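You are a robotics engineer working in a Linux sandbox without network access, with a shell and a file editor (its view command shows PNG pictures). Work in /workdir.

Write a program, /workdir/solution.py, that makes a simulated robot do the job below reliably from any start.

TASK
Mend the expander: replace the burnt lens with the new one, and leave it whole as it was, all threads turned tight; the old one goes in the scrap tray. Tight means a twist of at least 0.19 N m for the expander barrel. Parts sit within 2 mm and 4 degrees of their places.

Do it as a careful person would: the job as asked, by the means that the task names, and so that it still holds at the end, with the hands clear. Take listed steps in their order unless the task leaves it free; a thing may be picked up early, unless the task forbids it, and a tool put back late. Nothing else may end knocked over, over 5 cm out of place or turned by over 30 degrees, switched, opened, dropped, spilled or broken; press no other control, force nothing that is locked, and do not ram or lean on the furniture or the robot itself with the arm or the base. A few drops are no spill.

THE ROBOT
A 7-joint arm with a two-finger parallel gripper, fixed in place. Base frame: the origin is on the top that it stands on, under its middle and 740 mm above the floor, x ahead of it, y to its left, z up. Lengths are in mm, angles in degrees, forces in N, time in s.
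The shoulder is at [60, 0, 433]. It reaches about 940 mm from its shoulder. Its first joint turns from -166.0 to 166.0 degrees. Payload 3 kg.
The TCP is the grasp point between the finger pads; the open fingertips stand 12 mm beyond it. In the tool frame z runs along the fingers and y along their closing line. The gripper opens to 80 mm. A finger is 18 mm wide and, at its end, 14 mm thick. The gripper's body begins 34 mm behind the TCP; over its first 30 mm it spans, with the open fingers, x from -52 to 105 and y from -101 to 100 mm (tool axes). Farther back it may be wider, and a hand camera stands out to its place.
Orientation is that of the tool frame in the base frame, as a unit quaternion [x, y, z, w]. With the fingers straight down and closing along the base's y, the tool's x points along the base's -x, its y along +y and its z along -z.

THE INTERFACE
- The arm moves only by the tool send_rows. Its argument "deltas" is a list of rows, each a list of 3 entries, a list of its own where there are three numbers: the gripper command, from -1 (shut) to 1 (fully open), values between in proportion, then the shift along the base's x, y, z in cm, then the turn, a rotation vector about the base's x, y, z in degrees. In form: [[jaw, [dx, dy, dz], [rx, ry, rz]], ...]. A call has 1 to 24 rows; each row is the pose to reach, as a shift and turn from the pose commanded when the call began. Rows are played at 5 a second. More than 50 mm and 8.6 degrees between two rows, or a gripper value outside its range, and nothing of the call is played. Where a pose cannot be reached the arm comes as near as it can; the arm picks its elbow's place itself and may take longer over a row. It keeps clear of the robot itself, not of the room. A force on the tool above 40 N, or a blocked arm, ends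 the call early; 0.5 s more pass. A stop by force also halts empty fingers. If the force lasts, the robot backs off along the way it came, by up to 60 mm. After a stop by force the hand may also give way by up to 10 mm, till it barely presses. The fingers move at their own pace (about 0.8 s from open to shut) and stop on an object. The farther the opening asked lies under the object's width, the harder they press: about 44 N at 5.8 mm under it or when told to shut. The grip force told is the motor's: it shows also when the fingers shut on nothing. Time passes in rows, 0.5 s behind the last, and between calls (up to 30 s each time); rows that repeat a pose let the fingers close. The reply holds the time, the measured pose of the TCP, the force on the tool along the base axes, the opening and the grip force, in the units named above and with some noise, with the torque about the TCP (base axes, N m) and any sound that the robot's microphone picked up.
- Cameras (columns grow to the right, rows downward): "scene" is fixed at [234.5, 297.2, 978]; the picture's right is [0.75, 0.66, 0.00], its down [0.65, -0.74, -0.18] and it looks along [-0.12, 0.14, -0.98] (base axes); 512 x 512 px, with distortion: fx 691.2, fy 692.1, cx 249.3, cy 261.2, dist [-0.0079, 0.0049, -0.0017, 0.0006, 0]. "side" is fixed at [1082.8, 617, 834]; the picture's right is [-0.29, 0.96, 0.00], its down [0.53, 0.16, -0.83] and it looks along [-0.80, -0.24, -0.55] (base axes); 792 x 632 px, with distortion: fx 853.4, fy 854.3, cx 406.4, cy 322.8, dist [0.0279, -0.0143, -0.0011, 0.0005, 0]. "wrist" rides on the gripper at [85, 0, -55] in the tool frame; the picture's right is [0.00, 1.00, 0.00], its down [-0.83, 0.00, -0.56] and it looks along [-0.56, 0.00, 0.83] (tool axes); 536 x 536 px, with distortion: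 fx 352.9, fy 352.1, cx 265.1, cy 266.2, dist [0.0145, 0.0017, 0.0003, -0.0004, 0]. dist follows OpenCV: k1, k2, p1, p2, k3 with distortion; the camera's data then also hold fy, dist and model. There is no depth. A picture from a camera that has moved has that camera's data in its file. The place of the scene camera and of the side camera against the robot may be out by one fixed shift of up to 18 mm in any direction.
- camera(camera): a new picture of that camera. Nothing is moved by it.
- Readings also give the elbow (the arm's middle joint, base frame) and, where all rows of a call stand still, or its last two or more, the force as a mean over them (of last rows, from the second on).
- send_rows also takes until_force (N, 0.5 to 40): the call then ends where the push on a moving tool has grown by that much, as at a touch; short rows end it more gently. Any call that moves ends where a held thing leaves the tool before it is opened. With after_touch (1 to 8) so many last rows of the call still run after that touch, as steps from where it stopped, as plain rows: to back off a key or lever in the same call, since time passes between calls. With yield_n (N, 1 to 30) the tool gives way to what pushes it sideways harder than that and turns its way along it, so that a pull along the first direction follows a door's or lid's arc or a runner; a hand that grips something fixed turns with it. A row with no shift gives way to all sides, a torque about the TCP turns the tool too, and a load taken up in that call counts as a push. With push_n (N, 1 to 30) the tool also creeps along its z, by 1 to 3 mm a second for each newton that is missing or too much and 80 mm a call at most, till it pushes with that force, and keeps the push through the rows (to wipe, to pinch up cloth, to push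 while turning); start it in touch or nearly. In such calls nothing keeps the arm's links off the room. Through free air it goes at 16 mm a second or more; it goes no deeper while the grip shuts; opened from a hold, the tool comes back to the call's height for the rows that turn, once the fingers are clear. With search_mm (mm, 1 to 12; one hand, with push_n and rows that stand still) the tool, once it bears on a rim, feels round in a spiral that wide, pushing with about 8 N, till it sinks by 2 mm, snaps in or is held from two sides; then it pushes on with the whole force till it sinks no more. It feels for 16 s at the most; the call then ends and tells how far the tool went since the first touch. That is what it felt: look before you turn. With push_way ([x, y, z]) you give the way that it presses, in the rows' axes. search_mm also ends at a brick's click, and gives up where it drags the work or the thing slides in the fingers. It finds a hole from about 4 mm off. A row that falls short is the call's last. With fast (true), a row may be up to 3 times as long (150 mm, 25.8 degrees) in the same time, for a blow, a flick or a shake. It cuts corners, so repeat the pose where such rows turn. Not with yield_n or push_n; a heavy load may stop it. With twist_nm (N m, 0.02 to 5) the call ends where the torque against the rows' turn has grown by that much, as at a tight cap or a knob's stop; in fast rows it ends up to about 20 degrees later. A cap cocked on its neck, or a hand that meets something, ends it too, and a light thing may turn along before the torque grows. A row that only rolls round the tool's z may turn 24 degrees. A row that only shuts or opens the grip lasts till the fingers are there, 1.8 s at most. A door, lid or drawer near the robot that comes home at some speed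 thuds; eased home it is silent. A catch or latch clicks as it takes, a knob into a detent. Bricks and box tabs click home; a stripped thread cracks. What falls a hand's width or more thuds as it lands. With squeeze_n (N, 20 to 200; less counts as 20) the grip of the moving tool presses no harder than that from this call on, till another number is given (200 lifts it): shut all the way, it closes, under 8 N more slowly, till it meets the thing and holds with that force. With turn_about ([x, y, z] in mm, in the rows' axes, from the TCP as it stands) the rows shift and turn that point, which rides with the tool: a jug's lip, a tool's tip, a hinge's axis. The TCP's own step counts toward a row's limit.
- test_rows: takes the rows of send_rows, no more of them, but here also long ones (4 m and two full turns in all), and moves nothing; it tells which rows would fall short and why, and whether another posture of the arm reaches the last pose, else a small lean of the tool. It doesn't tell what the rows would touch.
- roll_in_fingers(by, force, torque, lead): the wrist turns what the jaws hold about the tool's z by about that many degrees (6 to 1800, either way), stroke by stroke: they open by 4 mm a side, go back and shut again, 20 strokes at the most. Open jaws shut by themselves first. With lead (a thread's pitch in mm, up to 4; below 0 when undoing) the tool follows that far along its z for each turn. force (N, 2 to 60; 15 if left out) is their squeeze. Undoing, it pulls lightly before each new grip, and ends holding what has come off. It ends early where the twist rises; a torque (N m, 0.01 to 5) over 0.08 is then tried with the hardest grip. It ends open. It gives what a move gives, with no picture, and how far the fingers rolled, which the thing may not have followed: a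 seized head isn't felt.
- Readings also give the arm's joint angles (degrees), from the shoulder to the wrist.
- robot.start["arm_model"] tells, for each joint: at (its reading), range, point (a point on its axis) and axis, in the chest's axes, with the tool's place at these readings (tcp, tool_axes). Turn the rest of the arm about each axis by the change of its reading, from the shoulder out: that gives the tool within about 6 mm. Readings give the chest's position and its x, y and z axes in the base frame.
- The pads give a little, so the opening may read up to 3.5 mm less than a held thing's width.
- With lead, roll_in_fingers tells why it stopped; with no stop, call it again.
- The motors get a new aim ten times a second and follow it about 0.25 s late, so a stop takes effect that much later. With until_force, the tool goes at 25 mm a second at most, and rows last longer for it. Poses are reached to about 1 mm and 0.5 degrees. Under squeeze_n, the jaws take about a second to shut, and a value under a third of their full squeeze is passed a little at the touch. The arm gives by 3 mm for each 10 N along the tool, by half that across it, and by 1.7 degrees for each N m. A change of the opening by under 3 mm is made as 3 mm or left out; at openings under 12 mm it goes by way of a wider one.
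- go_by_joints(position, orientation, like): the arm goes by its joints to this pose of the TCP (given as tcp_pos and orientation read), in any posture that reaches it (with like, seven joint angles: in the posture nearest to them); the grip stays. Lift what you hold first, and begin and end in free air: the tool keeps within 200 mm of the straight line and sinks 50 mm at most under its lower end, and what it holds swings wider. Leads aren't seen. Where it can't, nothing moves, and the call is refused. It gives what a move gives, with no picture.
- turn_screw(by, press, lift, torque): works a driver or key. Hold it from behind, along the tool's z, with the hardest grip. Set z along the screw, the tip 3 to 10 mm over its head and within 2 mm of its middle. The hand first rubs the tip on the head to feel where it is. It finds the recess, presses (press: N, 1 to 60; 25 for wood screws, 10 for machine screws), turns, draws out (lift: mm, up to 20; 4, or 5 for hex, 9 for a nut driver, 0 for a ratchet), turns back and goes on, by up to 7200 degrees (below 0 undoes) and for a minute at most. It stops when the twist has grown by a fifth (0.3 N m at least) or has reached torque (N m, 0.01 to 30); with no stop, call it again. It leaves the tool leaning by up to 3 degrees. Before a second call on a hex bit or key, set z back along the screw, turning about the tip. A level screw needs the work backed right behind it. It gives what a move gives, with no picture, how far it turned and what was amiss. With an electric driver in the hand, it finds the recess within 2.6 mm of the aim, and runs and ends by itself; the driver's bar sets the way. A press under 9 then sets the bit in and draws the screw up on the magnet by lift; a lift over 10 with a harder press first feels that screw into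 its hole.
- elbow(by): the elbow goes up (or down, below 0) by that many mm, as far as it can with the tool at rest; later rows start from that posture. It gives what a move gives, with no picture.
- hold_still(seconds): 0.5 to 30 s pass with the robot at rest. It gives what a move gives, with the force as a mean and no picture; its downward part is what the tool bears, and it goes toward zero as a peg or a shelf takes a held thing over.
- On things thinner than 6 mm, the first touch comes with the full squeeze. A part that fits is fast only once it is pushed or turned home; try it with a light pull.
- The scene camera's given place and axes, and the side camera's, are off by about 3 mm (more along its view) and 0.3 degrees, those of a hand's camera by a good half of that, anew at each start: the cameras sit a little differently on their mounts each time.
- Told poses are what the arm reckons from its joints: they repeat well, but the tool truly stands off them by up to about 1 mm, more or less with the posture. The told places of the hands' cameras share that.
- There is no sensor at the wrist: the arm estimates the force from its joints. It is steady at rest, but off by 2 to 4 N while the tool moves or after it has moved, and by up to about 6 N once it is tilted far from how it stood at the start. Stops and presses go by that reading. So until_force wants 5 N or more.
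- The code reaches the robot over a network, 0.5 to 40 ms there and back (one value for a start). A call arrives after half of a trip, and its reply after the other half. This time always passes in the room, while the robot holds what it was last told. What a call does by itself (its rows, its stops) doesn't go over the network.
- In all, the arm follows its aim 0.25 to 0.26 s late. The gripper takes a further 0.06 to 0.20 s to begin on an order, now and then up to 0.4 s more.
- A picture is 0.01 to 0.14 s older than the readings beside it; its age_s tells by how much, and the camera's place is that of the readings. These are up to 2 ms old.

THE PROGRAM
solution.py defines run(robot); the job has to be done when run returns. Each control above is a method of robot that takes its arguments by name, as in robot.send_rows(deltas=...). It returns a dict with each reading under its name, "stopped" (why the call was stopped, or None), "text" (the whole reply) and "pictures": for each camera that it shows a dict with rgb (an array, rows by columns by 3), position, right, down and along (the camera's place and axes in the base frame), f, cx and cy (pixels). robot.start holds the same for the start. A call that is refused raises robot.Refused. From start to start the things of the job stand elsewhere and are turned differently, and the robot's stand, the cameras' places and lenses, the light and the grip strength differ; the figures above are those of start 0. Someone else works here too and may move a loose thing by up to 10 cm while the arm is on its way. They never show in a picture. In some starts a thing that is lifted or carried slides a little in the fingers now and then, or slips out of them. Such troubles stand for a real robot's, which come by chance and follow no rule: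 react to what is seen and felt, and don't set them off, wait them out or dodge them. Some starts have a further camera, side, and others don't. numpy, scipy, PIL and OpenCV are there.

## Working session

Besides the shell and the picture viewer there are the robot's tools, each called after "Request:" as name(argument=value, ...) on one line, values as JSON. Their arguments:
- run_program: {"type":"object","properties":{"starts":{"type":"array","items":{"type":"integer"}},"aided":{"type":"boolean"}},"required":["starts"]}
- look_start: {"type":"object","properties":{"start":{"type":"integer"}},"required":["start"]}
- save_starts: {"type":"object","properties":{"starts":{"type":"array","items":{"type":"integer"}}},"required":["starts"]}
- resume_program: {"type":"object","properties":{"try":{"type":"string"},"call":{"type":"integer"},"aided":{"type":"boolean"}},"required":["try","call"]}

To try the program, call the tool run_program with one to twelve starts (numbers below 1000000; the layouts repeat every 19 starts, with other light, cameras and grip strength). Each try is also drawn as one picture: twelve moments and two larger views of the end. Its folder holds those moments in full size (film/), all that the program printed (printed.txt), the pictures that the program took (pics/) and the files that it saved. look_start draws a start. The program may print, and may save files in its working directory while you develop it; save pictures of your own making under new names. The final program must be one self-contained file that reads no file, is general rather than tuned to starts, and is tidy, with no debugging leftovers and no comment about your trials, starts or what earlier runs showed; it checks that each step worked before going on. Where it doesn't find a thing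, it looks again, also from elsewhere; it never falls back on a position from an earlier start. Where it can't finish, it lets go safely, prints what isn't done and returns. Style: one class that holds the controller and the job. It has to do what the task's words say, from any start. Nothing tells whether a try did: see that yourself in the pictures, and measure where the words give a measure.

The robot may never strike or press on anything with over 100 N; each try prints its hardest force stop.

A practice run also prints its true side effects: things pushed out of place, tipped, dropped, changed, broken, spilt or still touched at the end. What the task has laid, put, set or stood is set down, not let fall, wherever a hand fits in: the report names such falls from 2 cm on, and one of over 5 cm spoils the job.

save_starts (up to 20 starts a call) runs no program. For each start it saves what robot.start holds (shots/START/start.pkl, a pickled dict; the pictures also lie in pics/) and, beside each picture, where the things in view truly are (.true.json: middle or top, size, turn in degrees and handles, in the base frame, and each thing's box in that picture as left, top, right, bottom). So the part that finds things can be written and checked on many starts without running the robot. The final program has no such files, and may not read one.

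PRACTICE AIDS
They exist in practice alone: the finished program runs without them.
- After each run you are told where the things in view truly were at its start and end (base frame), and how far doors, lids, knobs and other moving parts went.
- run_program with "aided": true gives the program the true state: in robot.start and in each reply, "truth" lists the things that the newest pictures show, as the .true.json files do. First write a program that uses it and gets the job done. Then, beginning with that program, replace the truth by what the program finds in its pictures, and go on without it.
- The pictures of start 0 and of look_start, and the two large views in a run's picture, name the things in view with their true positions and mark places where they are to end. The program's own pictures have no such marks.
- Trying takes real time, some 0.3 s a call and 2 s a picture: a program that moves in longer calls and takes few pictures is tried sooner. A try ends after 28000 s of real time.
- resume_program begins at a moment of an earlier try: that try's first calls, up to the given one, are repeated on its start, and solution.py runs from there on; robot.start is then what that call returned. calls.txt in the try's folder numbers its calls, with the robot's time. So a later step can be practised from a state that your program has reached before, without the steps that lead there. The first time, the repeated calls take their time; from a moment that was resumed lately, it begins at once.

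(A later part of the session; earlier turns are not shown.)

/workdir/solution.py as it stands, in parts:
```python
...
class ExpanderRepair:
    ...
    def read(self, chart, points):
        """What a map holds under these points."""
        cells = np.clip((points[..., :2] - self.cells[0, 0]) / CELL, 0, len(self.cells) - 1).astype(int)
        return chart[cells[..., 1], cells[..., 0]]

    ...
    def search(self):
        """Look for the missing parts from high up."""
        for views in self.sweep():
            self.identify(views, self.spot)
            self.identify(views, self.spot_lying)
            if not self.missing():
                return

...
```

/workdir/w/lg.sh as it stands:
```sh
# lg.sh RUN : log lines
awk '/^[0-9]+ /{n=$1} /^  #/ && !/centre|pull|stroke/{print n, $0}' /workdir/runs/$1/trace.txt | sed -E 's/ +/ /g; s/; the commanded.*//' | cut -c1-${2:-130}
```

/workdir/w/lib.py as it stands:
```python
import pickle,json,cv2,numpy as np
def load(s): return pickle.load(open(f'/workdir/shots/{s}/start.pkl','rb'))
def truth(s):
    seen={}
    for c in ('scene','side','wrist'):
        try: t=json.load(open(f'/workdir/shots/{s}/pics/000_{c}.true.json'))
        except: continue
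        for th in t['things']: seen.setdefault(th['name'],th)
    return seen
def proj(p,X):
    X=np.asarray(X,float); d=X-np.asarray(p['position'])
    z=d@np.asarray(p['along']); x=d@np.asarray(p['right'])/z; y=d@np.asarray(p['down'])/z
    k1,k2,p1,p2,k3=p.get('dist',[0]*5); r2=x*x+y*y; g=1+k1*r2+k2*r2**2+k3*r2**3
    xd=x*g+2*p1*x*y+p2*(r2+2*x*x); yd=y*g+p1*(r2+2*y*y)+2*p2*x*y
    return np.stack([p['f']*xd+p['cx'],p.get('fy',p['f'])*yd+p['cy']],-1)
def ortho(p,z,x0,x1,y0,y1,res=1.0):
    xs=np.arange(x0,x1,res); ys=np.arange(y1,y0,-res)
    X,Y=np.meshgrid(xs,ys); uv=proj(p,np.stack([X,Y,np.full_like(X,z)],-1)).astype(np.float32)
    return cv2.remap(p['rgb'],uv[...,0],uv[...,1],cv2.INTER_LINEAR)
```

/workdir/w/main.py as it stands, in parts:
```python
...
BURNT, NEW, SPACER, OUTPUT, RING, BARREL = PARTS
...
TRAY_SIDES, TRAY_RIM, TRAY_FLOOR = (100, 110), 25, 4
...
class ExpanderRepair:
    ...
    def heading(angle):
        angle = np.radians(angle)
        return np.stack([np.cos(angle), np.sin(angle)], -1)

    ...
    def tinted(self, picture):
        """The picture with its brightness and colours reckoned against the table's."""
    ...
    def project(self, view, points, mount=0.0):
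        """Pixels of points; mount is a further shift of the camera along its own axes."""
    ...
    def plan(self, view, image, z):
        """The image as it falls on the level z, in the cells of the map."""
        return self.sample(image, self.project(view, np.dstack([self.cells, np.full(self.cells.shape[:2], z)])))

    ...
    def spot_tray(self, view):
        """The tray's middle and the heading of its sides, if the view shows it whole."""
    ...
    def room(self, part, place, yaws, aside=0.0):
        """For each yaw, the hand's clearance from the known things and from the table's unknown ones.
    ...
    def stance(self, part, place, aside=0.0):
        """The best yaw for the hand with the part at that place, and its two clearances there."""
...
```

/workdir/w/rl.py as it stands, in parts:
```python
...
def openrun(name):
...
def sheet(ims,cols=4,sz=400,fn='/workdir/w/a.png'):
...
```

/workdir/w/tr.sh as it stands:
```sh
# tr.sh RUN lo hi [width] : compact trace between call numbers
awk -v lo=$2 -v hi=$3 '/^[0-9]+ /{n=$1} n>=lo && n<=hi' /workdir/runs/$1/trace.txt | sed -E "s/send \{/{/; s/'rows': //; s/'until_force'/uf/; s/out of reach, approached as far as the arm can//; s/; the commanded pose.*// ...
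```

Request:
run_program(starts=[200,201,202,203,204,205,206,207,208,209,210,211])

```text
start 200: the program ran to its end; ended at 542 s after 356 calls; force stops 0; side effects: none; picture: runs/074_start200/film.png
truly, at the start (base frame, mm): new lens middle [378.0, -21.0, 9.0], turned 133.0 degrees; output lens middle [280.0, 47.0, 83.0], turned 0.0 degrees; pressure ring middle [280.0, 47.0, 95.0], turned 0.0 degrees; expander barrel middle [280.0, 47.0, 69.0], turned 0.0 degrees; exp scrap top [496.0, 13.0, 4.0], turned -84.0 degrees; scrap tray middle [496.0, 13.0, 13.0], turned -84.0 degrees; guard roof middle [670.0, 12.0, 16.0], turned 0.0 degrees; slotted post middle [635.0, 157.0, 55.0], turned -2.0 degrees
truly, at the end (base frame, mm): new lens middle [280.0, 47.0, 46.0], turned 133.0 degrees; output lens middle [280.0, 47.0, 83.0], turned -21.0 degrees; pressure ring middle [280.0, 47.0, 95.0], turned 57.0 degrees; expander barrel middle [280.0, 47.0, 69.0], turned -1.0 degrees; burnt lens middle [494.0, 12.0, 13.0], turned 132.0 degrees; exp scrap top [496.0, 13.0, 4.0], turned -84.0 degrees; scrap tray middle [496.0, 13.0, 13.0], turned -84.0 degrees; slotted post middle [635.0, 157.0, 55.0], turned -2.0 degrees; expander leaflet middle [258.0, 286.0, 133.0], turned -13.0 degrees
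The expander is mended.

start 201: the program ran to its end; ended at 563 s after 359 calls; force stops 0; side effects: none; picture: runs/074_start201/film.png
truly, at the start (base frame, mm): new lens middle [168.0, -356.0, 9.0], turned -170.0 degrees; output lens middle [97.0, -280.0, 83.0], turned -90.0 degrees; pressure ring middle [97.0, -280.0, 95.0], turned -90.0 degrees; expander barrel middle [97.0, -280.0, 69.0], turned -90.0 degrees; exp scrap top [30.0, -448.0, 4.0], turned -21.0 degrees; slotted post middle [207.0, -635.0, 55.0], turned -92.0 degrees; scrap tray middle [30.0, -448.0, 13.0], turned -21.0 degrees; guard roof middle [62.0, -670.0, 16.0], turned -90.0 degrees; expander leaflet middle [337.0, -291.0, 133.0], turned -97.0 degrees; beam dump middle [207.0, -725.0, 18.0], turned -90.0 degrees
truly, at the end (base frame, mm): new lens middle [97.0, -280.0, 46.0], turned 174.0 degrees; output lens middle [97.0, -280.0, 83.0], turned 134.0 degrees; pressure ring middle [97.0, -279.0, 95.0], turned -157.0 degrees; expander barrel middle [97.0, -280.0, 69.0], turned -95.0 degrees; burnt lens middle [32.0, -448.0, 13.0], turned -18.0 degrees; exp scrap top [30.0, -448.0, 4.0], turned -21.0 degrees; expander leaflet middle [337.0, -291.0, 133.0], turned -97.0 degrees; scrap tray middle [30.0, -448.0, 13.0], turned -21.0 degrees; slotted post middle [207.0, -635.0, 55.0], turned -92.0 degrees
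The expander is mended.

start 202: the program ran to its end; ended at 473 s after 311 calls; force stops 0; side effects: none; picture: runs/074_start202/film.png
truly, at the start (base frame, mm): new lens middle [49.0, 348.0, 9.0], turned -9.0 degrees; output lens middle [153.0, 330.0, 83.0], turned 90.0 degrees; pressure ring middle [153.0, 330.0, 95.0], turned 90.0 degrees; expander barrel middle [153.0, 330.0, 69.0], turned 90.0 degrees; exp scrap top [129.0, 543.0, 4.0], turned 88.0 degrees; expander leaflet middle [-131.0, 447.0, 133.0], turned 99.0 degrees; slotted post middle [43.0, 685.0, 55.0], turned 88.0 degrees; scrap tray middle [129.0, 543.0, 13.0], turned 88.0 degrees
truly, at the end (base frame, mm): new lens middle [153.0, 330.0, 46.0], turned 18.0 degrees; output lens middle [153.0, 330.0, 83.0], turned 143.0 degrees; pressure ring middle [153.0, 330.0, 95.0], turned 117.0 degrees; expander barrel middle [153.0, 330.0, 69.0], turned -166.0 degrees; burnt lens middle [130.0, 544.0, 13.0], turned 141.0 degrees; exp scrap top [129.0, 543.0, 4.0], turned 88.0 degrees; scrap tray middle [129.0, 543.0, 13.0], turned 88.0 degrees; expander leaflet middle [-131.0, 447.0, 133.0], turned 99.0 degrees
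The expander is mended.

start 203: the program ran to its end; ended at 410 s after 269 calls; force stops 0; side effects: none; picture: runs/074_start203/film.png
truly, at the start (base frame, mm): new lens middle [441.0, -29.0, 9.0], turned 178.0 degrees; output lens middle [280.0, 47.0, 83.0], turned 0.0 degrees; pressure ring middle [280.0, 47.0, 95.0], turned 0.0 degrees; expander barrel middle [280.0, 47.0, 69.0], turned 0.0 degrees; exp scrap top [401.0, 124.0, 4.0], turned -67.0 degrees; expander leaflet middle [409.0, 341.0, 133.0], turned 6.0 degrees; scrap tray middle [401.0, 124.0, 13.0], turned -67.0 degrees; slotted post middle [635.0, 157.0, 55.0], turned -2.0 degrees
truly, at the end (base frame, mm): new lens middle [280.0, 47.0, 46.0], turned -174.0 degrees; spacer tube middle [281.0, 47.0, 65.0], turned -20.0 degrees; output lens middle [460.0, 40.0, 9.0], turned -66.0 degrees; pressure ring middle [420.0, -99.0, 8.0], turned -66.0 degrees; expander barrel middle [290.0, -80.0, 39.0], turned -4.0 degrees; burnt lens middle [402.0, 123.0, 13.0], turned -63.0 degrees; exp scrap top [401.0, 124.0, 4.0], turned -67.0 degrees; scrap tray middle [401.0, 124.0, 13.0], turned -67.0 degrees; expander leaflet middle [409.0, 341.0, 133.0], turned 6.0 degrees; slotted post middle [635.0, 157.0, 55.0], turned -2.0 degrees; guard roof middle [670.0, 12.0, 16.0], turned 0.0 degrees
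Taking stock: the hand has no room for the output lens.
Taking stock: the hand has no room for the output lens.
Taking stock: the hand has no room for the output lens.
Stopped: the hand has no room for the output lens.
Not done: the expander is not whole; the barrel has not been tightened.

start 204: the program ran to its end; ended at 717 s after 479 calls; force stops 0; side effects: exp barrel on the floor; picture: runs/074_start204/film.png
truly, at the start (base frame, mm): new lens middle [38.0, -449.0, 9.0], turned 152.0 degrees; output lens middle [97.0, -280.0, 83.0], turned -90.0 degrees; pressure ring middle [97.0, -280.0, 95.0], turned -90.0 degrees; expander barrel middle [97.0, -280.0, 69.0], turned -90.0 degrees; exp scrap top [206.0, -402.0, 4.0], turned -53.0 degrees; scrap tray middle [206.0, -402.0, 13.0], turned -53.0 degrees; guard roof middle [62.0, -670.0, 16.0], turned -90.0 degrees
truly, at the end (base frame, mm): new lens middle [97.0, -280.0, 46.0], turned 173.0 degrees; spacer tube middle [97.0, -280.0, 65.0], turned -75.0 degrees; output lens middle [97.0, -280.0, 83.0], turned -139.0 degrees; pressure ring middle [97.0, -280.0, 95.0], turned -102.0 degrees; expander barrel middle [-830.0, -143.0, -713.0], turned 23.0 degrees; burnt lens middle [206.0, -397.0, 13.0], turned 140.0 degrees; exp scrap top [206.0, -402.0, 4.0], turned -53.0 degrees; expander leaflet middle [403.0, -389.0, 133.0], turned -88.0 degrees; scrap tray middle [206.0, -402.0, 13.0], turned -53.0 degrees; slotted post middle [207.0, -635.0, 55.0], turned -92.0 degrees
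  ! 143 send 148 row 4: the held thing left the tool; the comm []
Taking stock: the spacer has slipped out of the fingers.
  ! 241 send 93 row 4: the held thing left the tool; the comm []
Taking stock: the spacer has slipped out of the fingers.
  ! 361 send 180 row 7: the held thing left the tool; the comm []
Taking stock: the barrel has slipped out of the fingers.
  ! 362 send 180  ['heard: thud, thud, thud']
Taking stock: not found: barrel.
Taking stock: not found: barrel.
Taking stock: not found: barrel.
Stopped: not found: barrel.
Not done: the expander is not whole; the barrel has not been tightened.

start 205: the program ran to its end; ended at 589 s after 406 calls; force stops 0; side effects: none; picture: runs/074_start205/film.png
truly, at the start (base frame, mm): new lens middle [384.0, 212.0, 9.0], turned -87.0 degrees; output lens middle [200.0, 196.0, 83.0], turned 45.0 degrees; pressure ring middle [200.0, 196.0, 95.0], turned 45.0 degrees; expander barrel middle [200.0, 196.0, 69.0], turned 45.0 degrees; exp scrap top [305.0, 326.0, 4.0], turned -137.0 degrees; scrap tray middle [305.0, 326.0, 13.0], turned -137.0 degrees
truly, at the end (base frame, mm): new lens middle [200.0, 196.0, 46.0], turned -45.0 degrees; output lens middle [199.0, 196.0, 83.0], turned 35.0 degrees; pressure ring middle [199.0, 196.0, 95.0], turned 51.0 degrees; expander barrel middle [200.0, 196.0, 69.0], turned 82.0 degrees; burnt lens middle [306.0, 326.0, 13.0], turned -4.0 degrees; exp scrap top [305.0, 326.0, 4.0], turned -137.0 degrees; scrap tray middle [305.0, 326.0, 13.0], turned -137.0 degrees; expander leaflet middle [61.0, 472.0, 133.0], turned 44.0 degrees; slotted post middle [373.0, 525.0, 55.0], turned 43.0 degrees
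The expander is mended.

start 206: the program ran to its end; ended at 559 s after 365 calls; force stops 0; side effects: none; picture: runs/074_start206/film.png
truly, at the start (base frame, mm): new lens middle [27.0, -398.0, 9.0], turned -161.0 degrees; output lens middle [97.0, -280.0, 83.0], turned -90.0 degrees; pressure ring middle [97.0, -280.0, 95.0], turned -90.0 degrees; expander barrel middle [97.0, -280.0, 69.0], turned -90.0 degrees; exp scrap top [188.0, -436.0, 4.0], turned -84.0 degrees; scrap tray middle [188.0, -436.0, 13.0], turned -84.0 degrees; slotted post middle [207.0, -635.0, 55.0], turned -92.0 degrees; guard roof middle [62.0, -670.0, 16.0], turned -90.0 degrees; expander leaflet middle [381.0, -274.0, 133.0], turned -84.0 degrees; beam dump middle [207.0, -725.0, 18.0], turned -90.0 degrees
truly, at the end (base frame, mm): new lens middle [97.0, -280.0, 46.0], turned -161.0 degrees; output lens middle [97.0, -279.0, 83.0], turned -126.0 degrees; pressure ring middle [97.0, -280.0, 95.0], turned -132.0 degrees; expander barrel middle [97.0, -280.0, 69.0], turned -105.0 degrees; burnt lens middle [187.0, -437.0, 13.0], turned -156.0 degrees; exp scrap top [188.0, -436.0, 4.0], turned -84.0 degrees; scrap tray middle [188.0, -436.0, 13.0], turned -84.0 degrees; expander leaflet middle [381.0, -274.0, 133.0], turned -84.0 degrees; slotted post middle [207.0, -635.0, 55.0], turned -92.0 degrees
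The expander is mended.

start 207: the program ran to its end; ended at 538 s after 355 calls; force stops 0; side effects: none; picture: runs/074_start207/film.png
truly, at the start (base frame, mm): new lens middle [186.0, -254.0, 9.0], turned 31.0 degrees; output lens middle [97.0, -280.0, 83.0], turned -90.0 degrees; pressure ring middle [97.0, -280.0, 95.0], turned -90.0 degrees; expander barrel middle [97.0, -280.0, 69.0], turned -90.0 degrees; exp scrap top [101.0, -466.0, 4.0], turned -60.0 degrees; expander leaflet middle [355.0, -159.0, 133.0], turned -83.0 degrees
truly, at the end (base frame, mm): new lens middle [97.0, -280.0, 46.0], turned 36.0 degrees; output lens middle [97.0, -280.0, 83.0], turned 154.0 degrees; pressure ring middle [97.0, -280.0, 95.0], turned 177.0 degrees; expander barrel middle [97.0, -280.0, 69.0], turned -94.0 degrees; burnt lens middle [100.0, -469.0, 13.0], turned -144.0 degrees; exp scrap top [101.0, -466.0, 4.0], turned -60.0 degrees; scrap tray middle [101.0, -466.0, 13.0], turned -60.0 degrees; slotted post middle [207.0, -635.0, 55.0], turned -92.0 degrees
The expander is mended.

start 208: the program ran to its end; ended at 552 s after 363 calls; force stops 0; side effects: none; picture: runs/074_start208/film.png
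truly, at the start (base frame, mm): new lens middle [273.0, -64.0, 9.0], turned -81.0 degrees; output lens middle [280.0, 97.0, 83.0], turned 0.0 degrees; pressure ring middle [280.0, 97.0, 95.0], turned 0.0 degrees; expander barrel middle [280.0, 97.0, 69.0], turned 0.0 degrees; exp scrap top [478.0, 146.0, 4.0], turned -116.0 degrees; expander leaflet middle [209.0, 384.0, 133.0], turned 12.0 degrees
truly, at the end (base frame, mm): new lens middle [280.0, 97.0, 46.0], turned -76.0 degrees; output lens middle [280.0, 97.0, 83.0], turned 0.0 degrees; pressure ring middle [280.0, 97.0, 95.0], turned 17.0 degrees; expander barrel middle [280.0, 97.0, 69.0], turned 16.0 degrees; burnt lens middle [479.0, 147.0, 13.0], turned -3.0 degrees; exp scrap top [478.0, 146.0, 4.0], turned -116.0 degrees; scrap tray middle [478.0, 146.0, 13.0], turned -116.0 degrees; slotted post middle [635.0, 207.0, 55.0], turned -2.0 degrees; expander leaflet middle [209.0, 384.0, 133.0], turned 12.0 degrees
The expander is mended.

start 209: the program ran to its end; ended at 594 s after 384 calls; force stops 0; side effects: none; picture: runs/074_start209/film.png
truly, at the start (base frame, mm): new lens middle [234.0, 335.0, 9.0], turned 35.0 degrees; output lens middle [94.0, 302.0, 83.0], turned 45.0 degrees; pressure ring middle [94.0, 302.0, 95.0], turned 45.0 degrees; expander barrel middle [94.0, 302.0, 69.0], turned 45.0 degrees; exp scrap top [122.0, 473.0, 4.0], turned 52.0 degrees; scrap tray middle [122.0, 473.0, 13.0], turned 52.0 degrees; slotted post middle [267.0, 631.0, 55.0], turned 43.0 degrees; expander leaflet middle [-66.0, 603.0, 133.0], turned 42.0 degrees
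truly, at the end (base frame, mm): new lens middle [94.0, 302.0, 46.0], turned 119.0 degrees; output lens middle [94.0, 302.0, 83.0], turned 119.0 degrees; pressure ring middle [94.0, 302.0, 95.0], turned 69.0 degrees; expander barrel middle [94.0, 302.0, 69.0], turned 27.0 degrees; burnt lens middle [121.0, 477.0, 13.0], turned -33.0 degrees; exp scrap top [122.0, 473.0, 4.0], turned 52.0 degrees; scrap tray middle [122.0, 473.0, 13.0], turned 52.0 degrees; expander leaflet middle [-66.0, 603.0, 133.0], turned 42.0 degrees
  ! 104 send 94 row 10: the held thing left the tool; the com []
Taking stock: the pressure ring has slipped out of the fingers.
The expander is mended.

start 210: the program ran to its end; ended at 556 s after 361 calls; force stops 0; side effects: none; picture: runs/074_start210/film.png
truly, at the start (base frame, mm): new lens middle [30.0, -475.0, 9.0], turned 64.0 degrees; output lens middle [97.0, -280.0, 83.0], turned -90.0 degrees; pressure ring middle [97.0, -280.0, 95.0], turned -90.0 degrees; expander barrel middle [97.0, -280.0, 69.0], turned -90.0 degrees; exp scrap top [163.0, -451.0, 4.0], turned -103.0 degrees; scrap tray middle [163.0, -451.0, 13.0], turned -103.0 degrees; slotted post middle [207.0, -635.0, 55.0], turned -92.0 degrees
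truly, at the end (base frame, mm): new lens middle [97.0, -280.0, 46.0], turned 65.0 degrees; output lens middle [97.0, -280.0, 83.0], turned -123.0 degrees; pressure ring middle [97.0, -280.0, 95.0], turned -94.0 degrees; expander barrel middle [97.0, -280.0, 69.0], turned -105.0 degrees; burnt lens middle [162.0, -451.0, 13.0], turned 180.0 degrees; exp scrap top [163.0, -451.0, 4.0], turned -103.0 degrees; scrap tray middle [163.0, -451.0, 13.0], turned -103.0 degrees; slotted post middle [207.0, -635.0, 55.0], turned -92.0 degrees
The expander is mended.

start 211: the program ran to its end; ended at 557 s after 357 calls; force stops 0; side effects: none; picture: runs/074_start211/film.png
truly, at the start (base frame, mm): new lens middle [262.0, -25.0, 9.0], turned 94.0 degrees; output lens middle [280.0, 47.0, 83.0], turned 0.0 degrees; pressure ring middle [280.0, 47.0, 95.0], turned 0.0 degrees; expander barrel middle [280.0, 47.0, 69.0], turned 0.0 degrees; exp scrap top [495.0, 92.0, 4.0], turned -2.0 degrees; slotted post middle [635.0, 157.0, 55.0], turned -2.0 degrees; scrap tray middle [495.0, 92.0, 13.0], turned -2.0 degrees; beam dump middle [725.0, 157.0, 18.0], turned 0.0 degrees; guard roof middle [670.0, 12.0, 16.0], turned 0.0 degrees
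truly, at the end (base frame, mm): new lens middle [280.0, 47.0, 46.0], turned 118.0 degrees; output lens middle [280.0, 48.0, 83.0], turned -62.0 degrees; pressure ring middle [280.0, 48.0, 95.0], turned 57.0 degrees; expander barrel middle [280.0, 47.0, 69.0], turned -35.0 degrees; burnt lens middle [493.0, 93.0, 13.0], turned 145.0 degrees; exp scrap top [495.0, 92.0, 4.0], turned -2.0 degrees; scrap tray middle [495.0, 92.0, 13.0], turned -2.0 degrees; slotted post middle [635.0, 157.0, 55.0], turned -2.0 degrees
The expander is mended.
```

```bash
cd /workdir && sh w/lg.sh 074_start203 200 | tail -24; sh w/tr.sh 074_start203 208 228 200
```

```text
151 # hold spacer -0.25 [ -0.58 0. -26.2 ]
153 # lowered spacer [ 500.3 -120.02 0. ] 0.2
164 # inspect burnt lens [280.36 46.64 37. ] [-0.14 -0.37 0. ] 1.0
175 # hold burnt lens -0.5 [ 0.15 0. -19.2 ]
177 # lowered burnt lens [402.29 122.8 4. ] -0.4
186 # inspect new lens [441.17 -29.92 0. ] [-0.2 0.11 0. ] 0.99
192 # inspect new lens [441.36 -29.92 0. ] [-0.65 0.42 0. ] 0.99
203 # hold new lens 0.25 [ 0.15 -0. -18.9 ]
205 # lowered new lens [280.36 46.64 37. ] -0.1
208 # seated new lens [-0.41 -0.53] 1.0
217 # inspect spacer [ 500.14 -120.26 0. ] [-0.67 0. 0. ] 0.89
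228 # hold spacer 0.0 [ -0.34 0. -26. ]
230 # lowered spacer [280.36 46.64 50. ] -0.1
233 # seated spacer [ 0.45 -0.46] 0.99
234 # MISHAP the hand has no room for the output lens
245 # seated spacer [ 0.94 -0.47] 0.89
245 # stock ['new lens', 'spacer'] {'barrel': array([290.74, -81.03, 0. ]), 'pressure ring': array([419.18, -99.61, 0. ]), 'output lens': array([460.5 , 41.54, 0. ]), 'burnt lens': array([401.59, 123.
246 # MISHAP the hand has no room for the output lens
256 # seated spacer [ 0.5 -0.4] 0.91
256 # stock ['new lens', 'spacer'] {'barrel': array([290.36, -81.3 , 0. ]), 'pressure ring': array([419.18, -99.61, 0. ]), 'output lens': array([460.5 , 41.54, 0. ]), 'burnt lens': array([401.59, 123.
257 # MISHAP the hand has no room for the output lens
267 # seated spacer [ 0.83 -0.25] 0.9
267 # stock ['new lens', 'spacer'] {'barrel': array([290.73, -81. , 0. ]), 'pressure ring': array([419.18, -99.61, 0. ]), 'output lens': array([460.5 , 41.54, 0. ]), 'burnt lens': array([401.59, 123.4
268 # Traceback (most recent call last):
208 camera []
  # seated new lens [-0.41 -0.53] 1.0
209 {(2,0.35,[0.0,0.0,0.0])} R447 t316.4 p[280.2,46.5,84.9] yaw -55.5 tilt 0.5 F[0.5,0.7,-0.5] w52.6 0.1 q[-8,26,4,155,-141,2,12]  
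210 {(3,0.35,[0.0,0.0,55.1])} R448 t317.6 p[280.6,46.6,141.0] yaw -55.5 tilt 0.3 F[-1.4,-0.8,0.5] w52.6 0.1 q[22,15,-25,160,-132,-9,6]  
211 go_b {} R449 t319.8 p[408.9,-10.9,136.1] yaw -45.8 tilt 9.6 F[-1.2,0.4,0.3] w52.6 0.0 q[3,17,-16,154,-90,-1,-56]  
212 go_b {} R450 t322.0 p[481.2,-74.3,140.4] yaw -28.5 tilt 9.9 F[-0.6,0.4,0.8] w52.6 0.0 q[-8,19,-6,149,-45,7,-120]  
213 go_b {} R452 t324.2 p[500.4,-120.1,139.9] yaw -9.1 tilt 0.2 F[0.4,0.7,0.1] w52.6 0.1 q[-17,21,1,144,-3,14,-183]  
214 test_rows {(8,0.35,[-0.0,-0.3,-116.9])} every row is in reach
215 camera []
216 {uf: 10,(4,0.35,[-0.3,-0.2,-80.9])} R459 t329.3 p[500.1,-120.0,59.3] yaw -9.1 tilt 0.4 F[-0.3,0.2,0.1] w52.6 0.0 q[-17,35,1,139,-5,5,-182]  
217 camera []
  # inspect spacer [ 500.14 -120.26    0.  ] [-0.67  0.    0.  ] 0.89
218 {uf: 8,(6,0.35,[-0.6,-0.3,-28.3])} R464 t332.2 p[499.5,-120.9,31.3] yaw -9.1 tilt 0.3 F[0.9,0.5,1.1] w52.6 0.0 q[-16,40,0,136,-6,2,-181]  
219 {uf: 8,(3,0.35,[-0.0,0.6,-5.3])} R465 t333.3 p[499.8,-120.4,26.0] yaw -9.1 tilt 0.5 F[-1.3,-0.2,1.2] w52.6 0.0 q[-17,41,0,136,-6,1,-181]  
220 {'squeeze_n': 40,(2,-1.0,[0.0,0.0,0.0])} R466 t334.4 p[499.8,-120.4,26.0] yaw -9.1 tilt 0.5 F[-1.6,-0.3,1.3] w40.9 38.5 q[-17,41,0,136,-6,1,-181]  
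221 {(7,-1.0,[0.0,0.0,122.0])} R470 t336.4 p[498.9,-119.9,146.9] yaw -9.1 tilt 0.5 F[0.3,-0.3,-0.9] w40.9 38.7 q[-19,19,3,144,-3,15,-183]  
222 go_b {} R473 t337.9 p[497.7,-95.9,150.0] yaw -13.1 tilt 8.0 F[0.0,-1.5,-0.1] w40.9 38.1 q[-14,18,-1,147,-32,9,-150]  
223 go_b {} R476 t339.4 p[476.9,-63.1,148.9] yaw -16.6 tilt 12.1 F[-1.0,-0.7,0.2] w40.9 38.0 q[-9,17,-6,149,-61,5,-117]  
224 go_b {} R478 t340.8 p[431.2,-24.1,144.7] yaw -18.8 tilt 11.5 F[-0.2,-1.3,-0.5] w40.9 38.3 q[-3,16,-11,152,-89,0,-86]  
225 go_b {} R481 t342.3 p[362.4,15.5,142.9] yaw -17.7 tilt 7.5 F[-0.1,-0.3,0.6] w40.9 38.0 q[5,15,-16,154,-118,-5,-53]  
226 go_b {} R484 t343.8 p[279.8,46.1,147.8] yaw -9.1 tilt 0.2 F[1.1,-0.3,0.4] w40.9 37.8 q[24,14,-24,158,-144,-10,-25]  
227 test_rows {(5,-1.0,[0.9,0.5,-74.8])} every row is in reach
228 camera []
  # hold spacer 0.0 [ -0.34   0.   -26.  ]
```

```bash
cd /workdir && sh w/lg.sh 074_start204 200 | sed -n 1,40p | cut -c1-160; sh w/tr.sh 074_start204 352 364 200
```

```text
19 # calibrated [ 97.05 -280.84] 0.94 [ 0.87 0.98 -3.54]
80 # hold barrel -1.75 [ -0. -0. -57.6]
82 # lowered barrel [ -30.3 -270.08 0. ] -0.2
91 # inspect pressure ring [ 96.34 -280.28 87. ] [ 0.75 -0.13 0. ] 1.0
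102 # hold pressure ring 0.0 [ -0.04 0. -18.8 ]
104 # lowered pressure ring [ -20.3 -400.08 0. ] 0.0
115 # inspect output lens [ 96.34 -280.28 74. ] [ 0.63 -0.16 0. ] 0.99
126 # hold output lens -0.75 [ -0.29 0. -19.1 ]
128 # lowered output lens [ 119.7 -460.08 0. ] 0.2
139 # inspect spacer [ 96.34 -280.28 50. ] [0.33 0.02 0. ] 1.0
143 # MISHAP the spacer has slipped out of the fingers
154 # seated spacer [0.31 1. ] 0.68
154 # stock ['burnt lens', 'spacer'] {'new lens': array([ 37.25, -452.28, 0. ]), 'barrel': array([ -29.72, -270.73, 0. ]), 'pressure ring': array([ -20.41, -402
160 # inspect spacer [ 96.34 -280.28 50. ] [-0.6 3.24 0. ] 0.35
166 # inspect spacer [ 96.34 -280.28 50. ] [-6.89 -1.7 0. ] 0.64
177 # hold spacer -5.0 [ -0.01 -0. -26.1 ]
179 # lowered spacer [ 79.7 -390.08 0. ] -0.2
190 # inspect burnt lens [ 96.34 -280.28 37. ] [ 0.86 -0.27 0. ] 1.0
201 # hold burnt lens -1.5 [ 0.82 0. -18.4 ]
203 # lowered burnt lens [ 204.74 -401.8 4. ] 0.1
212 # inspect new lens [ 38.34 -448.76 0. ] [0.65 0.06 0. ] 1.0
223 # hold new lens 0.25 [ -0.09 0. -18.7 ]
225 # lowered new lens [ 96.34 -280.28 37. ] 0.0
228 # seated new lens [ 1.29 -1.03] 1.0
237 # inspect spacer [ 78.76 -388.6 0. ] [ 0.98 -1.39 0. ] 0.78
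241 # MISHAP the spacer has slipped out of the fingers
244 # identified spacer [ 80.11 -389.67 0. ] spot
255 # seated new lens [ 1.23 -1.34] 0.92
255 # stock ['new lens'] {'barrel': array([ -29.94, -270.74, 0. ]), 'pressure ring': array([ -20.39, -401.98, 0. ]), 'output lens': array([ 120.62, -460.63, 0. 
266 # examined spacer [ 80.48 -389.86 -0.74] 0.71
273 # felt 0.0
282 # inspect spacer [ 80.31 -390.16 -0.74] [ 0.83 -1.16 0. ] 0.84
293 # hold spacer -0.25 [ -0.44 -0. -26.74]
296 # hold spacer 0.25 [ -0.44 -0. -26.74]
296 # lowered spacer [ 96.34 -280.28 50. ] 3.76
297 # pressed 2.06
300 # seated spacer [ 0.93 -0.95] 0.94
309 # inspect output lens [ 120.63 -459.49 0. ] [ 0.13 -0.08 0. ] 0.86
320 # hold output lens 0.0 [ 0.39 -0. -18.8 ]
322 # lowered output lens [ 96.34 -280.28 74. ] 0.0
352 {(1,0.68,[0.0,0.0,8.1])} R749 t536.1 p[95.5,-280.2,140.6] yaw -94.5 tilt 0.5 F[0.7,-1.1,-1.9] w67.1 0.0 q[-67,22,-24,146,-144,-16,-29]  
353 go_b {} R750 t537.6 p[-28.6,-267.1,140.2] yaw -132.5 tilt 0.1 F[1.4,-1.5,-2.5] w67.1 0.1 q[-92,21,-24,147,-144,-15,-17]  
354 test_rows {(6,0.68,[0.6,0.1,-85.7])} every row is in reach
355 camera []
356 {uf: 10,(2,0.68,[-0.9,-3.7,-33.2])} R753 t539.9 p[-28.7,-270.5,107.3] yaw -132.4 tilt 0.0 F[1.6,0.3,-0.1] w67.1 0.0 q[-102,26,-15,145,-140,-10,-22]  
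357 camera []
  # inspect barrel [ -29.52 -270.8     0.  ] [0.16 0.53 0.  ] 0.94
358 {uf: 8,(9,0.68,[-0.7,0.2,-44.8])} R757 t542.9 p[-29.8,-270.7,61.7] yaw -132.4 tilt 0.0 F[0.9,0.6,-0.8] w67.1 0.1 q[-114,34,-4,142,-140,-4,-25]  
359 {uf: 8,(3,0.68,[0.4,0.4,-4.2])} R758 t544.0 p[-29.0,-269.8,57.8] yaw -132.4 tilt 0.0 F[0.7,-0.4,-0.1] w67.1 0.1 q[-115,35,-3,142,-140,-3,-25]  
360 {'squeeze_n': 40,(2,-1.0,[0.0,0.0,0.0])} R759 t545.8 p[-29.0,-269.7,57.9] yaw -132.7 tilt 0.1 F[0.1,-0.3,-0.5] w53.6 39.1 q[-115,35,-3,142,-140,-3,-25]  
361 {(7,-1.0,[0.0,0.0,122.0])} R762 t548.1 p[-29.2,-269.7,179.8] yaw -132.7 tilt 0.2 F[0.1,-0.8,-1.6] w0.0 16.0 q[-76,17,-39,146,-149,-22,-10] stopped in row 7: the held thing left the tool
  # MISHAP the barrel has slipped out of the fingers
362 {(2,np.float64(0.25),[0.0,0.0,0.0])} R763 t549.4 p[-29.3,-269.6,179.7] yaw -132.7 tilt 0.2 F[0.3,-0.9,-1.5] w49.9 0.2 q[-76,17,-39,146,-149,-22,-10]  ['heard: thud,thud,thud']
363 camera []
364 go_b {} R766 t551.6 p[96.3,-279.8,141.0] yaw -75.2 tilt 0.2 F[-0.6,-0.5,-0.6] w49.9 0.1 q[-66,21,-24,147,-145,-15,-48]  
```

```bash
cd /workdir/w && cat > t2.py <<'E'
from rl import *
e,P=openrun('074_start203')
S=pickle.load(open('/workdir/runs/074_start203/state234.pkl','rb')); e.__dict__.update(S)
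print(e.tray,e.places,e.cramped,e.yaws,e.fallen)
pl=e.places[OUTPUT]; yaws=np.arange(-180,180,10.)
k,u=e.room(OUTPUT,pl,yaws); print(np.c_[yaws,k,u].T.round(0)); print(e.stance(OUTPUT,pl))
for n in sorted(P):
    if 100<n<240: 
        t=e.spot_tray(e.tinted(P[n]))
        if t is not None: print(n,t)
E
python3 t2.py
```

```text
[421.13  78.35  24.44] {'barrel': array([290.22, -81.73,   0.  ]), 'pressure ring': array([419.18, -99.61,   0.  ]), 'output lens': array([460.5 ,  41.54,   0.  ]), 'burnt lens': array([401.59, 123.42,   4.  ])} [] {'barrel': np.float64(-31.17900802581072), 'pressure ring': np.float64(-54.02866990906603), 'output lens': np.float64(-54.02866990906603), 'spacer': np.float64(-9.028669909066034), 'burnt lens': np.float64(-24.028669909066032), 'new lens': np.float64(-55.4738759165878)} set()
[[-180. -170. -160. -150. -140. -130. -120. -110. -100.  -90.  -80.  -70.  -60.  -50.  -40.  -30.  -20.  -10.    0.   10.   20.   30.   40.   50.   60.   70.   80.   90.  100.  110.  120.  130.
   140.  150.  160.  170.]
 [ -18.  -18.  -18.  -18.  -18.  -18.  -18.  -18.  -18.  -18.  -18.  -17.  -11.  -10.  -13.  -17.  -18.  -18.  -18.  -18. -100. -100. -100. -100. -100. -100. -100.  -18.  -18.  -17.  -11.  -10.
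   -13.  -17.  -18.  -18.]
 [  67.   66.   64.   50.   38.   30.   22.   21.   20.   24.   22.   20.   22.   31.   32.   24.   18.   18.   20.   18.   18.   24.   34.   30.   22.   21.   20.   24.   22.   20.   22.   31.
    42.   56.   68.   70.]]
(np.float64(-54.02866990906603), np.float64(-8.736627430282148), np.float32(26.0))
132 [403.71 117.52  22.83]
175 [402.13 122.92  22.62]
180 [402.38 123.07  22.83]
186 [420.85  78.33  24.15]
```

```bash
cd /workdir && python3 - <<'E'
import glob,re,os
seen=set()
for d in sorted(glob.glob('runs/*_start*')):
    try: src=open(d+'/solution.py').read(); tr=open(d+'/trace.txt').read().split('\n')
    except: continue
    if 'HARNESS' in src or 'random' in src: continue
    for i,l in enumerate(tr):
        m=re.search(r'MISHAP the (.*) has slipped',l)
        if m:
            prev=[x for x in tr[max(0,i-3):i] if re.match(r'\d+ ',x)]
            if not prev: continue
            p=prev[-1]; z=re.search(r'p\[([^\]]*)\]',p); r=re.search(r"'rows': (\(.*?\]), ",p)
            after=[x.strip()[:46] for x in tr[i+1:i+130] if re.search('# (ident|MISHAP|lying|stock)',x)][:3]
            print(os.path.basename(d),m.group(1),p.split()[1],z and z.group(1).split(',')[-1],r and r.group(1).split(',')[-1],re.findall(r'row \d+',p),[a[2:] for a in after if 'stock' not in a])
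E
```

```text
026_start2 spacer go_b  135.7 None [] ['MISHAP the barrel has slipped out of the fin', "identified ('barrel',) [ 365.35 -111.67    0"]
026_start2 barrel go_b  169.4 None [] ["identified ('barrel',) [ 365.35 -111.67    0"]
026_start9 spacer go_b  144.3 None [] []
028_start45 spacer send  107.8  112.0] ['row 5'] ["identified ('spacer', 'output lens', 'pressu"]
029_start12 barrel go_b  115.1 None [] ['MISHAP the barrel has slipped out of the fin']
029_start12 barrel go_b  110.3 None [] ['MISHAP the barrel has slipped out of the fin', "identified ('barrel',) [ 65.48 308.28   0.  "]
029_start12 barrel go_b  106.1 None [] ["identified ('barrel',) [ 65.48 308.28   0.  "]
029_start2 barrel go_b  97.1 None [] ['MISHAP the barrel has slipped out of the fin']
029_start2 barrel go_b  96.9 None [] ['MISHAP the barrel has slipped out of the fin']
029_start2 barrel go_b  99.8 None [] ['MISHAP the barrel does not stand where it wa']
029_start44 spacer send  98.5  112.0] ['row 4'] ["identified ('spacer', 'output lens', 'pressu", 'MISHAP the spacer could not be taken where i']
029_start45 barrel send  99.0  -30.9] ['row 1'] []
029_start45 barrel send  97.8  -31.9] ['row 3'] ['MISHAP the barrel does not stand where it wa']
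029_start7 new lens send  135.0  116.8] ['row 6'] ["identified ('new lens',) [329.97 -53.03   0."]
031_start4 new lens send  103.2  115.7] ['row 5'] ["identified ('new lens',) [ -86.34 -429.88   "]
031_start44 spacer send  108.0  112.0] ['row 5'] ["identified ('pressure ring',) [ -26.68 -454."]
031_start45 barrel send  170.4  71.2] ['row 4'] []
031_start7 new lens send  135.5  79.6] ['row 4'] ["identified ('new lens',) [206.32 126.64   0.", 'MISHAP the hand was held back on its way up']
031_start9 spacer send  122.6  112.0] ['row 6'] ["identified ('spacer',) [264.08 317.61   0.  ", "identified ('output lens',) [196.69 364.05  "]
040_start76 spacer send  141.7  72.0] ['row 4'] []
040_start79 spacer send  147.1  72.0] ['row 4'] []
045_start72 spacer send  148.3  122.0] ['row 7'] ["identified ('spacer', 'output lens', 'pressu", 'MISHAP the spacer could not be taken where i']
046_start88 new lens send  91.5  122.0] ['row 5'] ["identified ('new lens',) [ 56.   332.45   0."]
048_start111 barrel send  160.0  122.0] ['row 6'] ["identified ('barrel',) [ -35.74 -257.6     0"]
049_start128 barrel send  169.3  80.4] ['row 5'] []
049_start129 spacer go_b  145.8 None [] ["identified ('output lens',) [197.24 365.3   ", "identified ('spacer',) [240.72 264.53   0.  "]
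060_start151 burnt lens send  140.1  85.0] ['row 5'] []
060_start152 spacer send  148.7  72.0] ['row 4'] []
060_start155 spacer go_b  146.3 None [] ["identified ('pressure ring',) [508.5  169.51", "identified ('spacer',) [427.59 211.3    0.  ", "identified ('output lens',) [443.72 161.68  "]
061_start111 barrel send  169.2  80.5] ['row 5'] ['MISHAP the spacer has slipped out of the fin', "identified ('spacer',) [ 200.99 -304.83    0"]
061_start111 spacer send  122.5  -111.0] ['row 6'] ["identified ('spacer',) [ 200.99 -304.83    0"]
061_start129 barrel send  162.0  81.3] ['row 4'] ['MISHAP the spacer has slipped out of the fin']
061_start129 spacer send  141.5  72.0] ['row 4'] []
061_start129 output lens send  141.1  122.0] ['row 7'] ["identified ('output lens',) [517.84 225.45  "]
061_start152 barrel send  165.4  81.1] ['row 5'] []
061_start155 pressure ring go_b  145.4 None [] ["identified ('pressure ring',) [544.83 244.89"]
062_start167 pressure ring send  82.3  122.0] ['row 4'] ['identified pressure ring [207.78 346.23   0.', 'MISHAP the pressure ring does not sit in its']
065_start174 spacer go_b  151.0 None [] ['identified spacer [594.68 149.89   0.  ]', 'MISHAP the output lens did not go in']
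065_start180 barrel send  156.4  80.0] ['row 4'] []
065_start180 pressure ring go_b  147.8 None [] ['identified pressure ring [366.54 384.41   0.', 'MISHAP the pressure ring did not go in']
071_start180 spacer send  141.2  72.0] ['row 4'] []
071_start184 barrel send  174.5  81.5] ['row 5'] ['MISHAP the barrel has slipped out of the fin']
071_start184 barrel send  149.9  81.4] ['row 4'] []
071_start187 barrel send  169.1  80.8] ['row 5'] []
071_start4 pressure ring go_b  146.4 None [] ['identified pressure ring [  27.2  -500.96   ']
074_start204 spacer send  148.5  72.0] ['row 4'] ['MISHAP the spacer has slipped out of the fin', 'identified spacer [  80.11 -389.67    0.  ] ']
074_start204 spacer send  93.4  122.0] ['row 4'] ['identified spacer [  80.11 -389.67    0.  ] ']
074_start204 barrel send  179.8  122.0] ['row 7'] ['MISHAP not found: barrel']
074_start209 pressure ring send  93.7  -110.6] ['row 10'] ['identified pressure ring [-34.7  364.94   0.']
```

```bash
cd /workdir/w && cat > t2.py <<'E'
from rl import *
e,P=openrun('074_start203')
ims=[]
for n in (186,192):
    v=e.tinted(P[n]); pl=e.plan(v,v['yellow'],TRAY_RIM); c=((np.array([420,80])-e.cells[0,0])/2).astype(int)
    ims+=[(n,v['rgb']),(n,v['yellow']),(n,pl[c[1]-80:c[1]+80,c[0]-80:c[0]+80])]
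sheet(ims,cols=3,sz=400)
E
python3 t2.py
```

```text
(no output)
```

View /workdir/w/a.png

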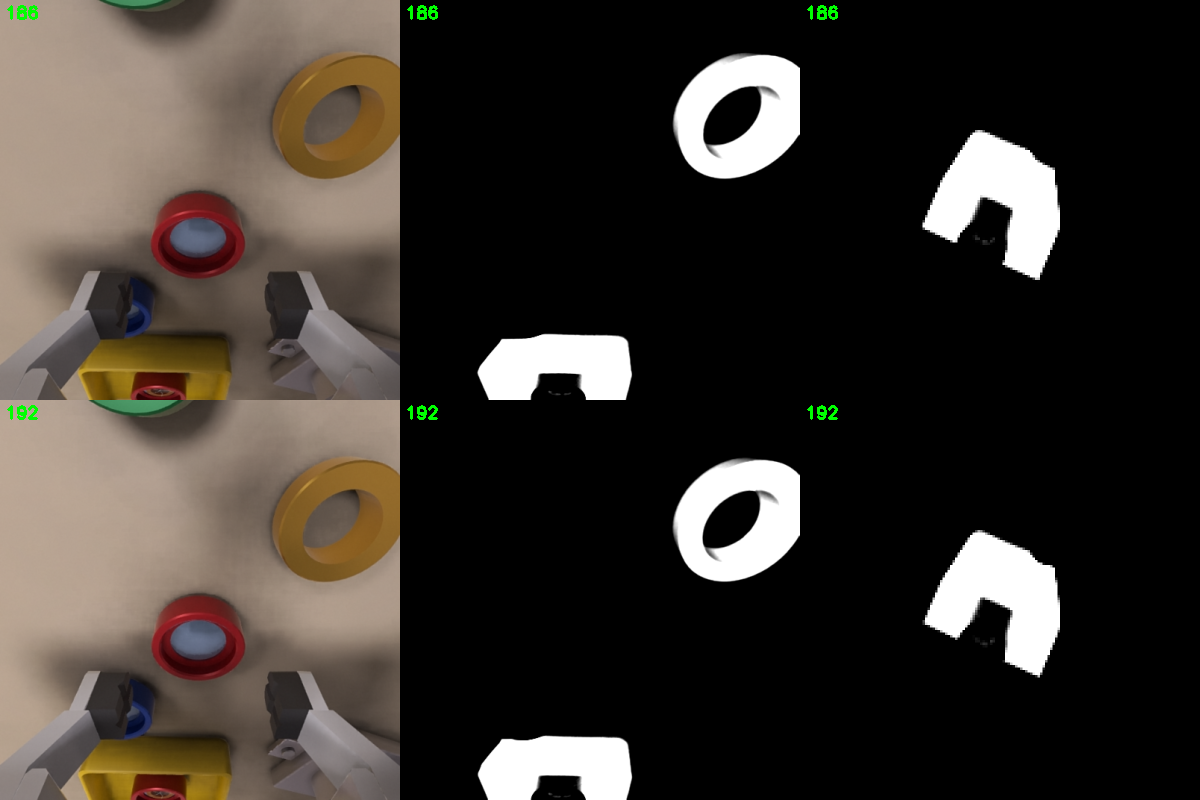

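```bash
cd /workdir/w && cat > t3.py <<'E'
from rl import *
import json
from multiprocessing import Pool
def job(name):
    e,P=openrun(name); k=int(name.split('start')[1])%19; out=[]
    est=[]
    for n in sorted(P):
        v=e.tinted(P[n]); t=e.spot_tray(v)
        if t is None: continue
        corners=np.array([[*(t[:2]+74*e.heading(t[2]+a)),25] for a in (45,135,225,315)])
        px=e.project(v,corners); border=min(px.min(),535-px.max())
        d=np.array(v['position'])-np.r_[t[:2],25]
        est.append((n,t[0],t[1],border,np.degrees(np.arctan2(d[2],np.hypot(*d[:2]))),d[2]))
    est=np.array(est); med=np.median(est[:,1:3],0)
    return [(name,*r[[0,3,4,5]],np.hypot(*(r[1:3]-med))) for r in est]
names=[os.path.basename(d) for d in sorted(glob.glob('/workdir/runs/074_*')+glob.glob('/workdir/runs/071_*'))]
with Pool(6) as p: R_=sum(p.map(job,names),[])
pickle.dump(R_,open('trays.pkl','wb'))
A=np.array([r[1:] for r in R_]); print(len(A))
for lo,hi in ((0,30),(30,40),(40,50),(50,60),(60,90)):
    for b in (0,1):
        m=(A[:,2]>=lo)&(A[:,2]<hi)&((A[:,1]>0)==b)
        if m.any(): print(lo,hi,'inside' if b else 'cut',m.sum(),np.percentile(A[m,4],[50,90,100]))
E
nproc; timeout 550 python3 t3.py
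```

```text
2
225
0 30 cut 1 [48.41 48.41 48.41]
30 40 cut 1 [4.24 4.24 4.24]
30 40 inside 3 [8.77 9.7  9.93]
40 50 cut 7 [4.74 6.37 8.05]
40 50 inside 39 [5.63 7.17 7.76]
50 60 cut 5 [3.45 6.46 6.7 ]
50 60 inside 6 [2.14 2.83 2.97]
60 90 inside 163 [1.14 3.26 5.33]
```

View /workdir/runs/074_start204/film.png

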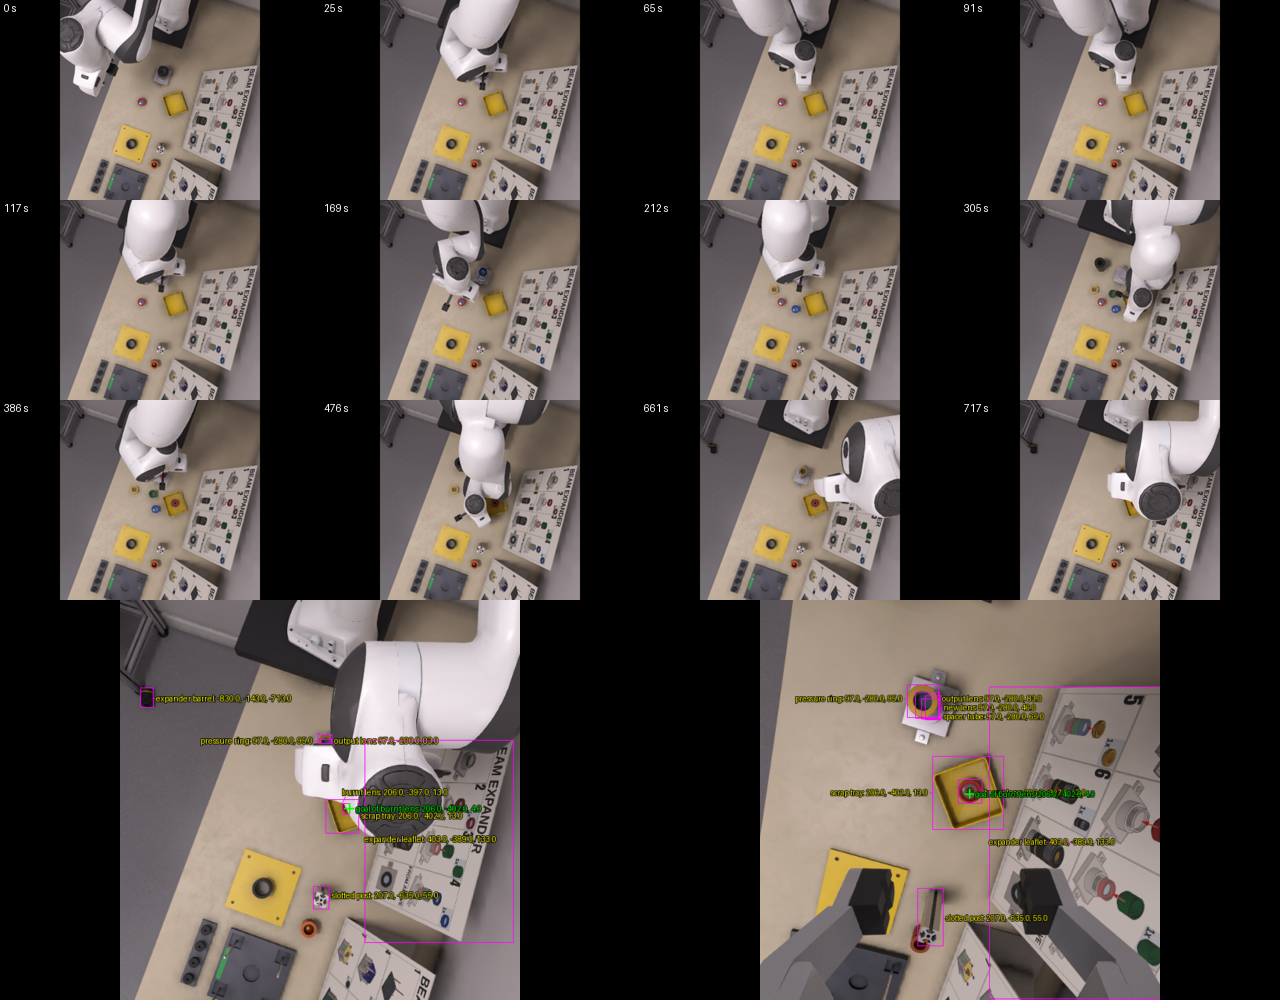

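```bash
cd /workdir/w && cat park.py; ls *.pkl | head -30
```

```text
from rl import *
M=pickle.load(open('maps19.pkl','rb')); ims=[]
for lay in sorted(M):
  for j,m in enumerate(M[lay]):
    r=R(); r.start=load(lay); e=ExpanderRepair(r); e.log=lambda *a:None
    e.axis,e.places,e.tray=m['axis'],dict(m['places']),m['tray']; e.table_map=m['table_map'].astype(np.float32); e.air_map=m['air_map'].astype(np.float32)
    im=np.dstack([np.where(e.table_map>0,0.8,np.where(e.air_map>0,0.4,0.1))]*3); im=np.ascontiguousarray((im*255).astype(np.uint8))
    px=lambda p:tuple(((np.asarray(p)[:2]-e.cells[0,0])/CELL).astype(int).tolist())
    line=[]; cl=e.polar(e.axis)[0]<CLOSE_REACH
    for part,col in ((BARREL,(0,0,0)),(RING,(255,160,0)),(OUTPUT,(0,0,255)),(SPACER,(0,160,0))):
        e.stacked.remove(part); s=e.parking(part); e.places[part]=s; cv2.circle(im,px(s),int(PARTS[part]['radius']/2),col,-1)
        line.append('%3d%s/t%d'%(e.apart(s,e.axis),'*' if (e.polar(s)[0]<CLOSE_REACH)!=cl else ' ',e.read(e.table_map,s)))
    rooms=[tuple(int(v) for v in e.stance(p,e.places[p])[1:]) for p in (NEW,SPACER,OUTPUT,RING,BARREL)]+[tuple(int(v) for v in e.stance(BURNT,e.grounded(e.tray))[1:])]
    if j==0 or '-a' in sys.argv: print(lay,j,'C' if cl else 'F',' '.join(line),rooms)
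    if j: continue
    cv2.circle(im,px(e.axis),14,(255,255,255),-1); cv2.circle(im,px(e.places[NEW]),10,(255,0,0),-1); cv2.circle(im,px(e.shoulder),int(CLOSE_REACH/2),(255,0,255),1)
    cv2.drawContours(im,[cv2.boxPoints((px(e.tray),(52,52),e.tray[2])).astype(int)],0,(255,255,0),2)
    c=px(e.shoulder+380*e.heading(e.polar(e.axis)[1])); im=np.pad(im,((200,200),(200,200),(0,0)))[c[1]+20:c[1]+380,c[0]+20:c[0]+380]
    ims.append((lay,im[::-1]))
sheet(ims,5,260)
maps19.pkl
trays.pkl
```

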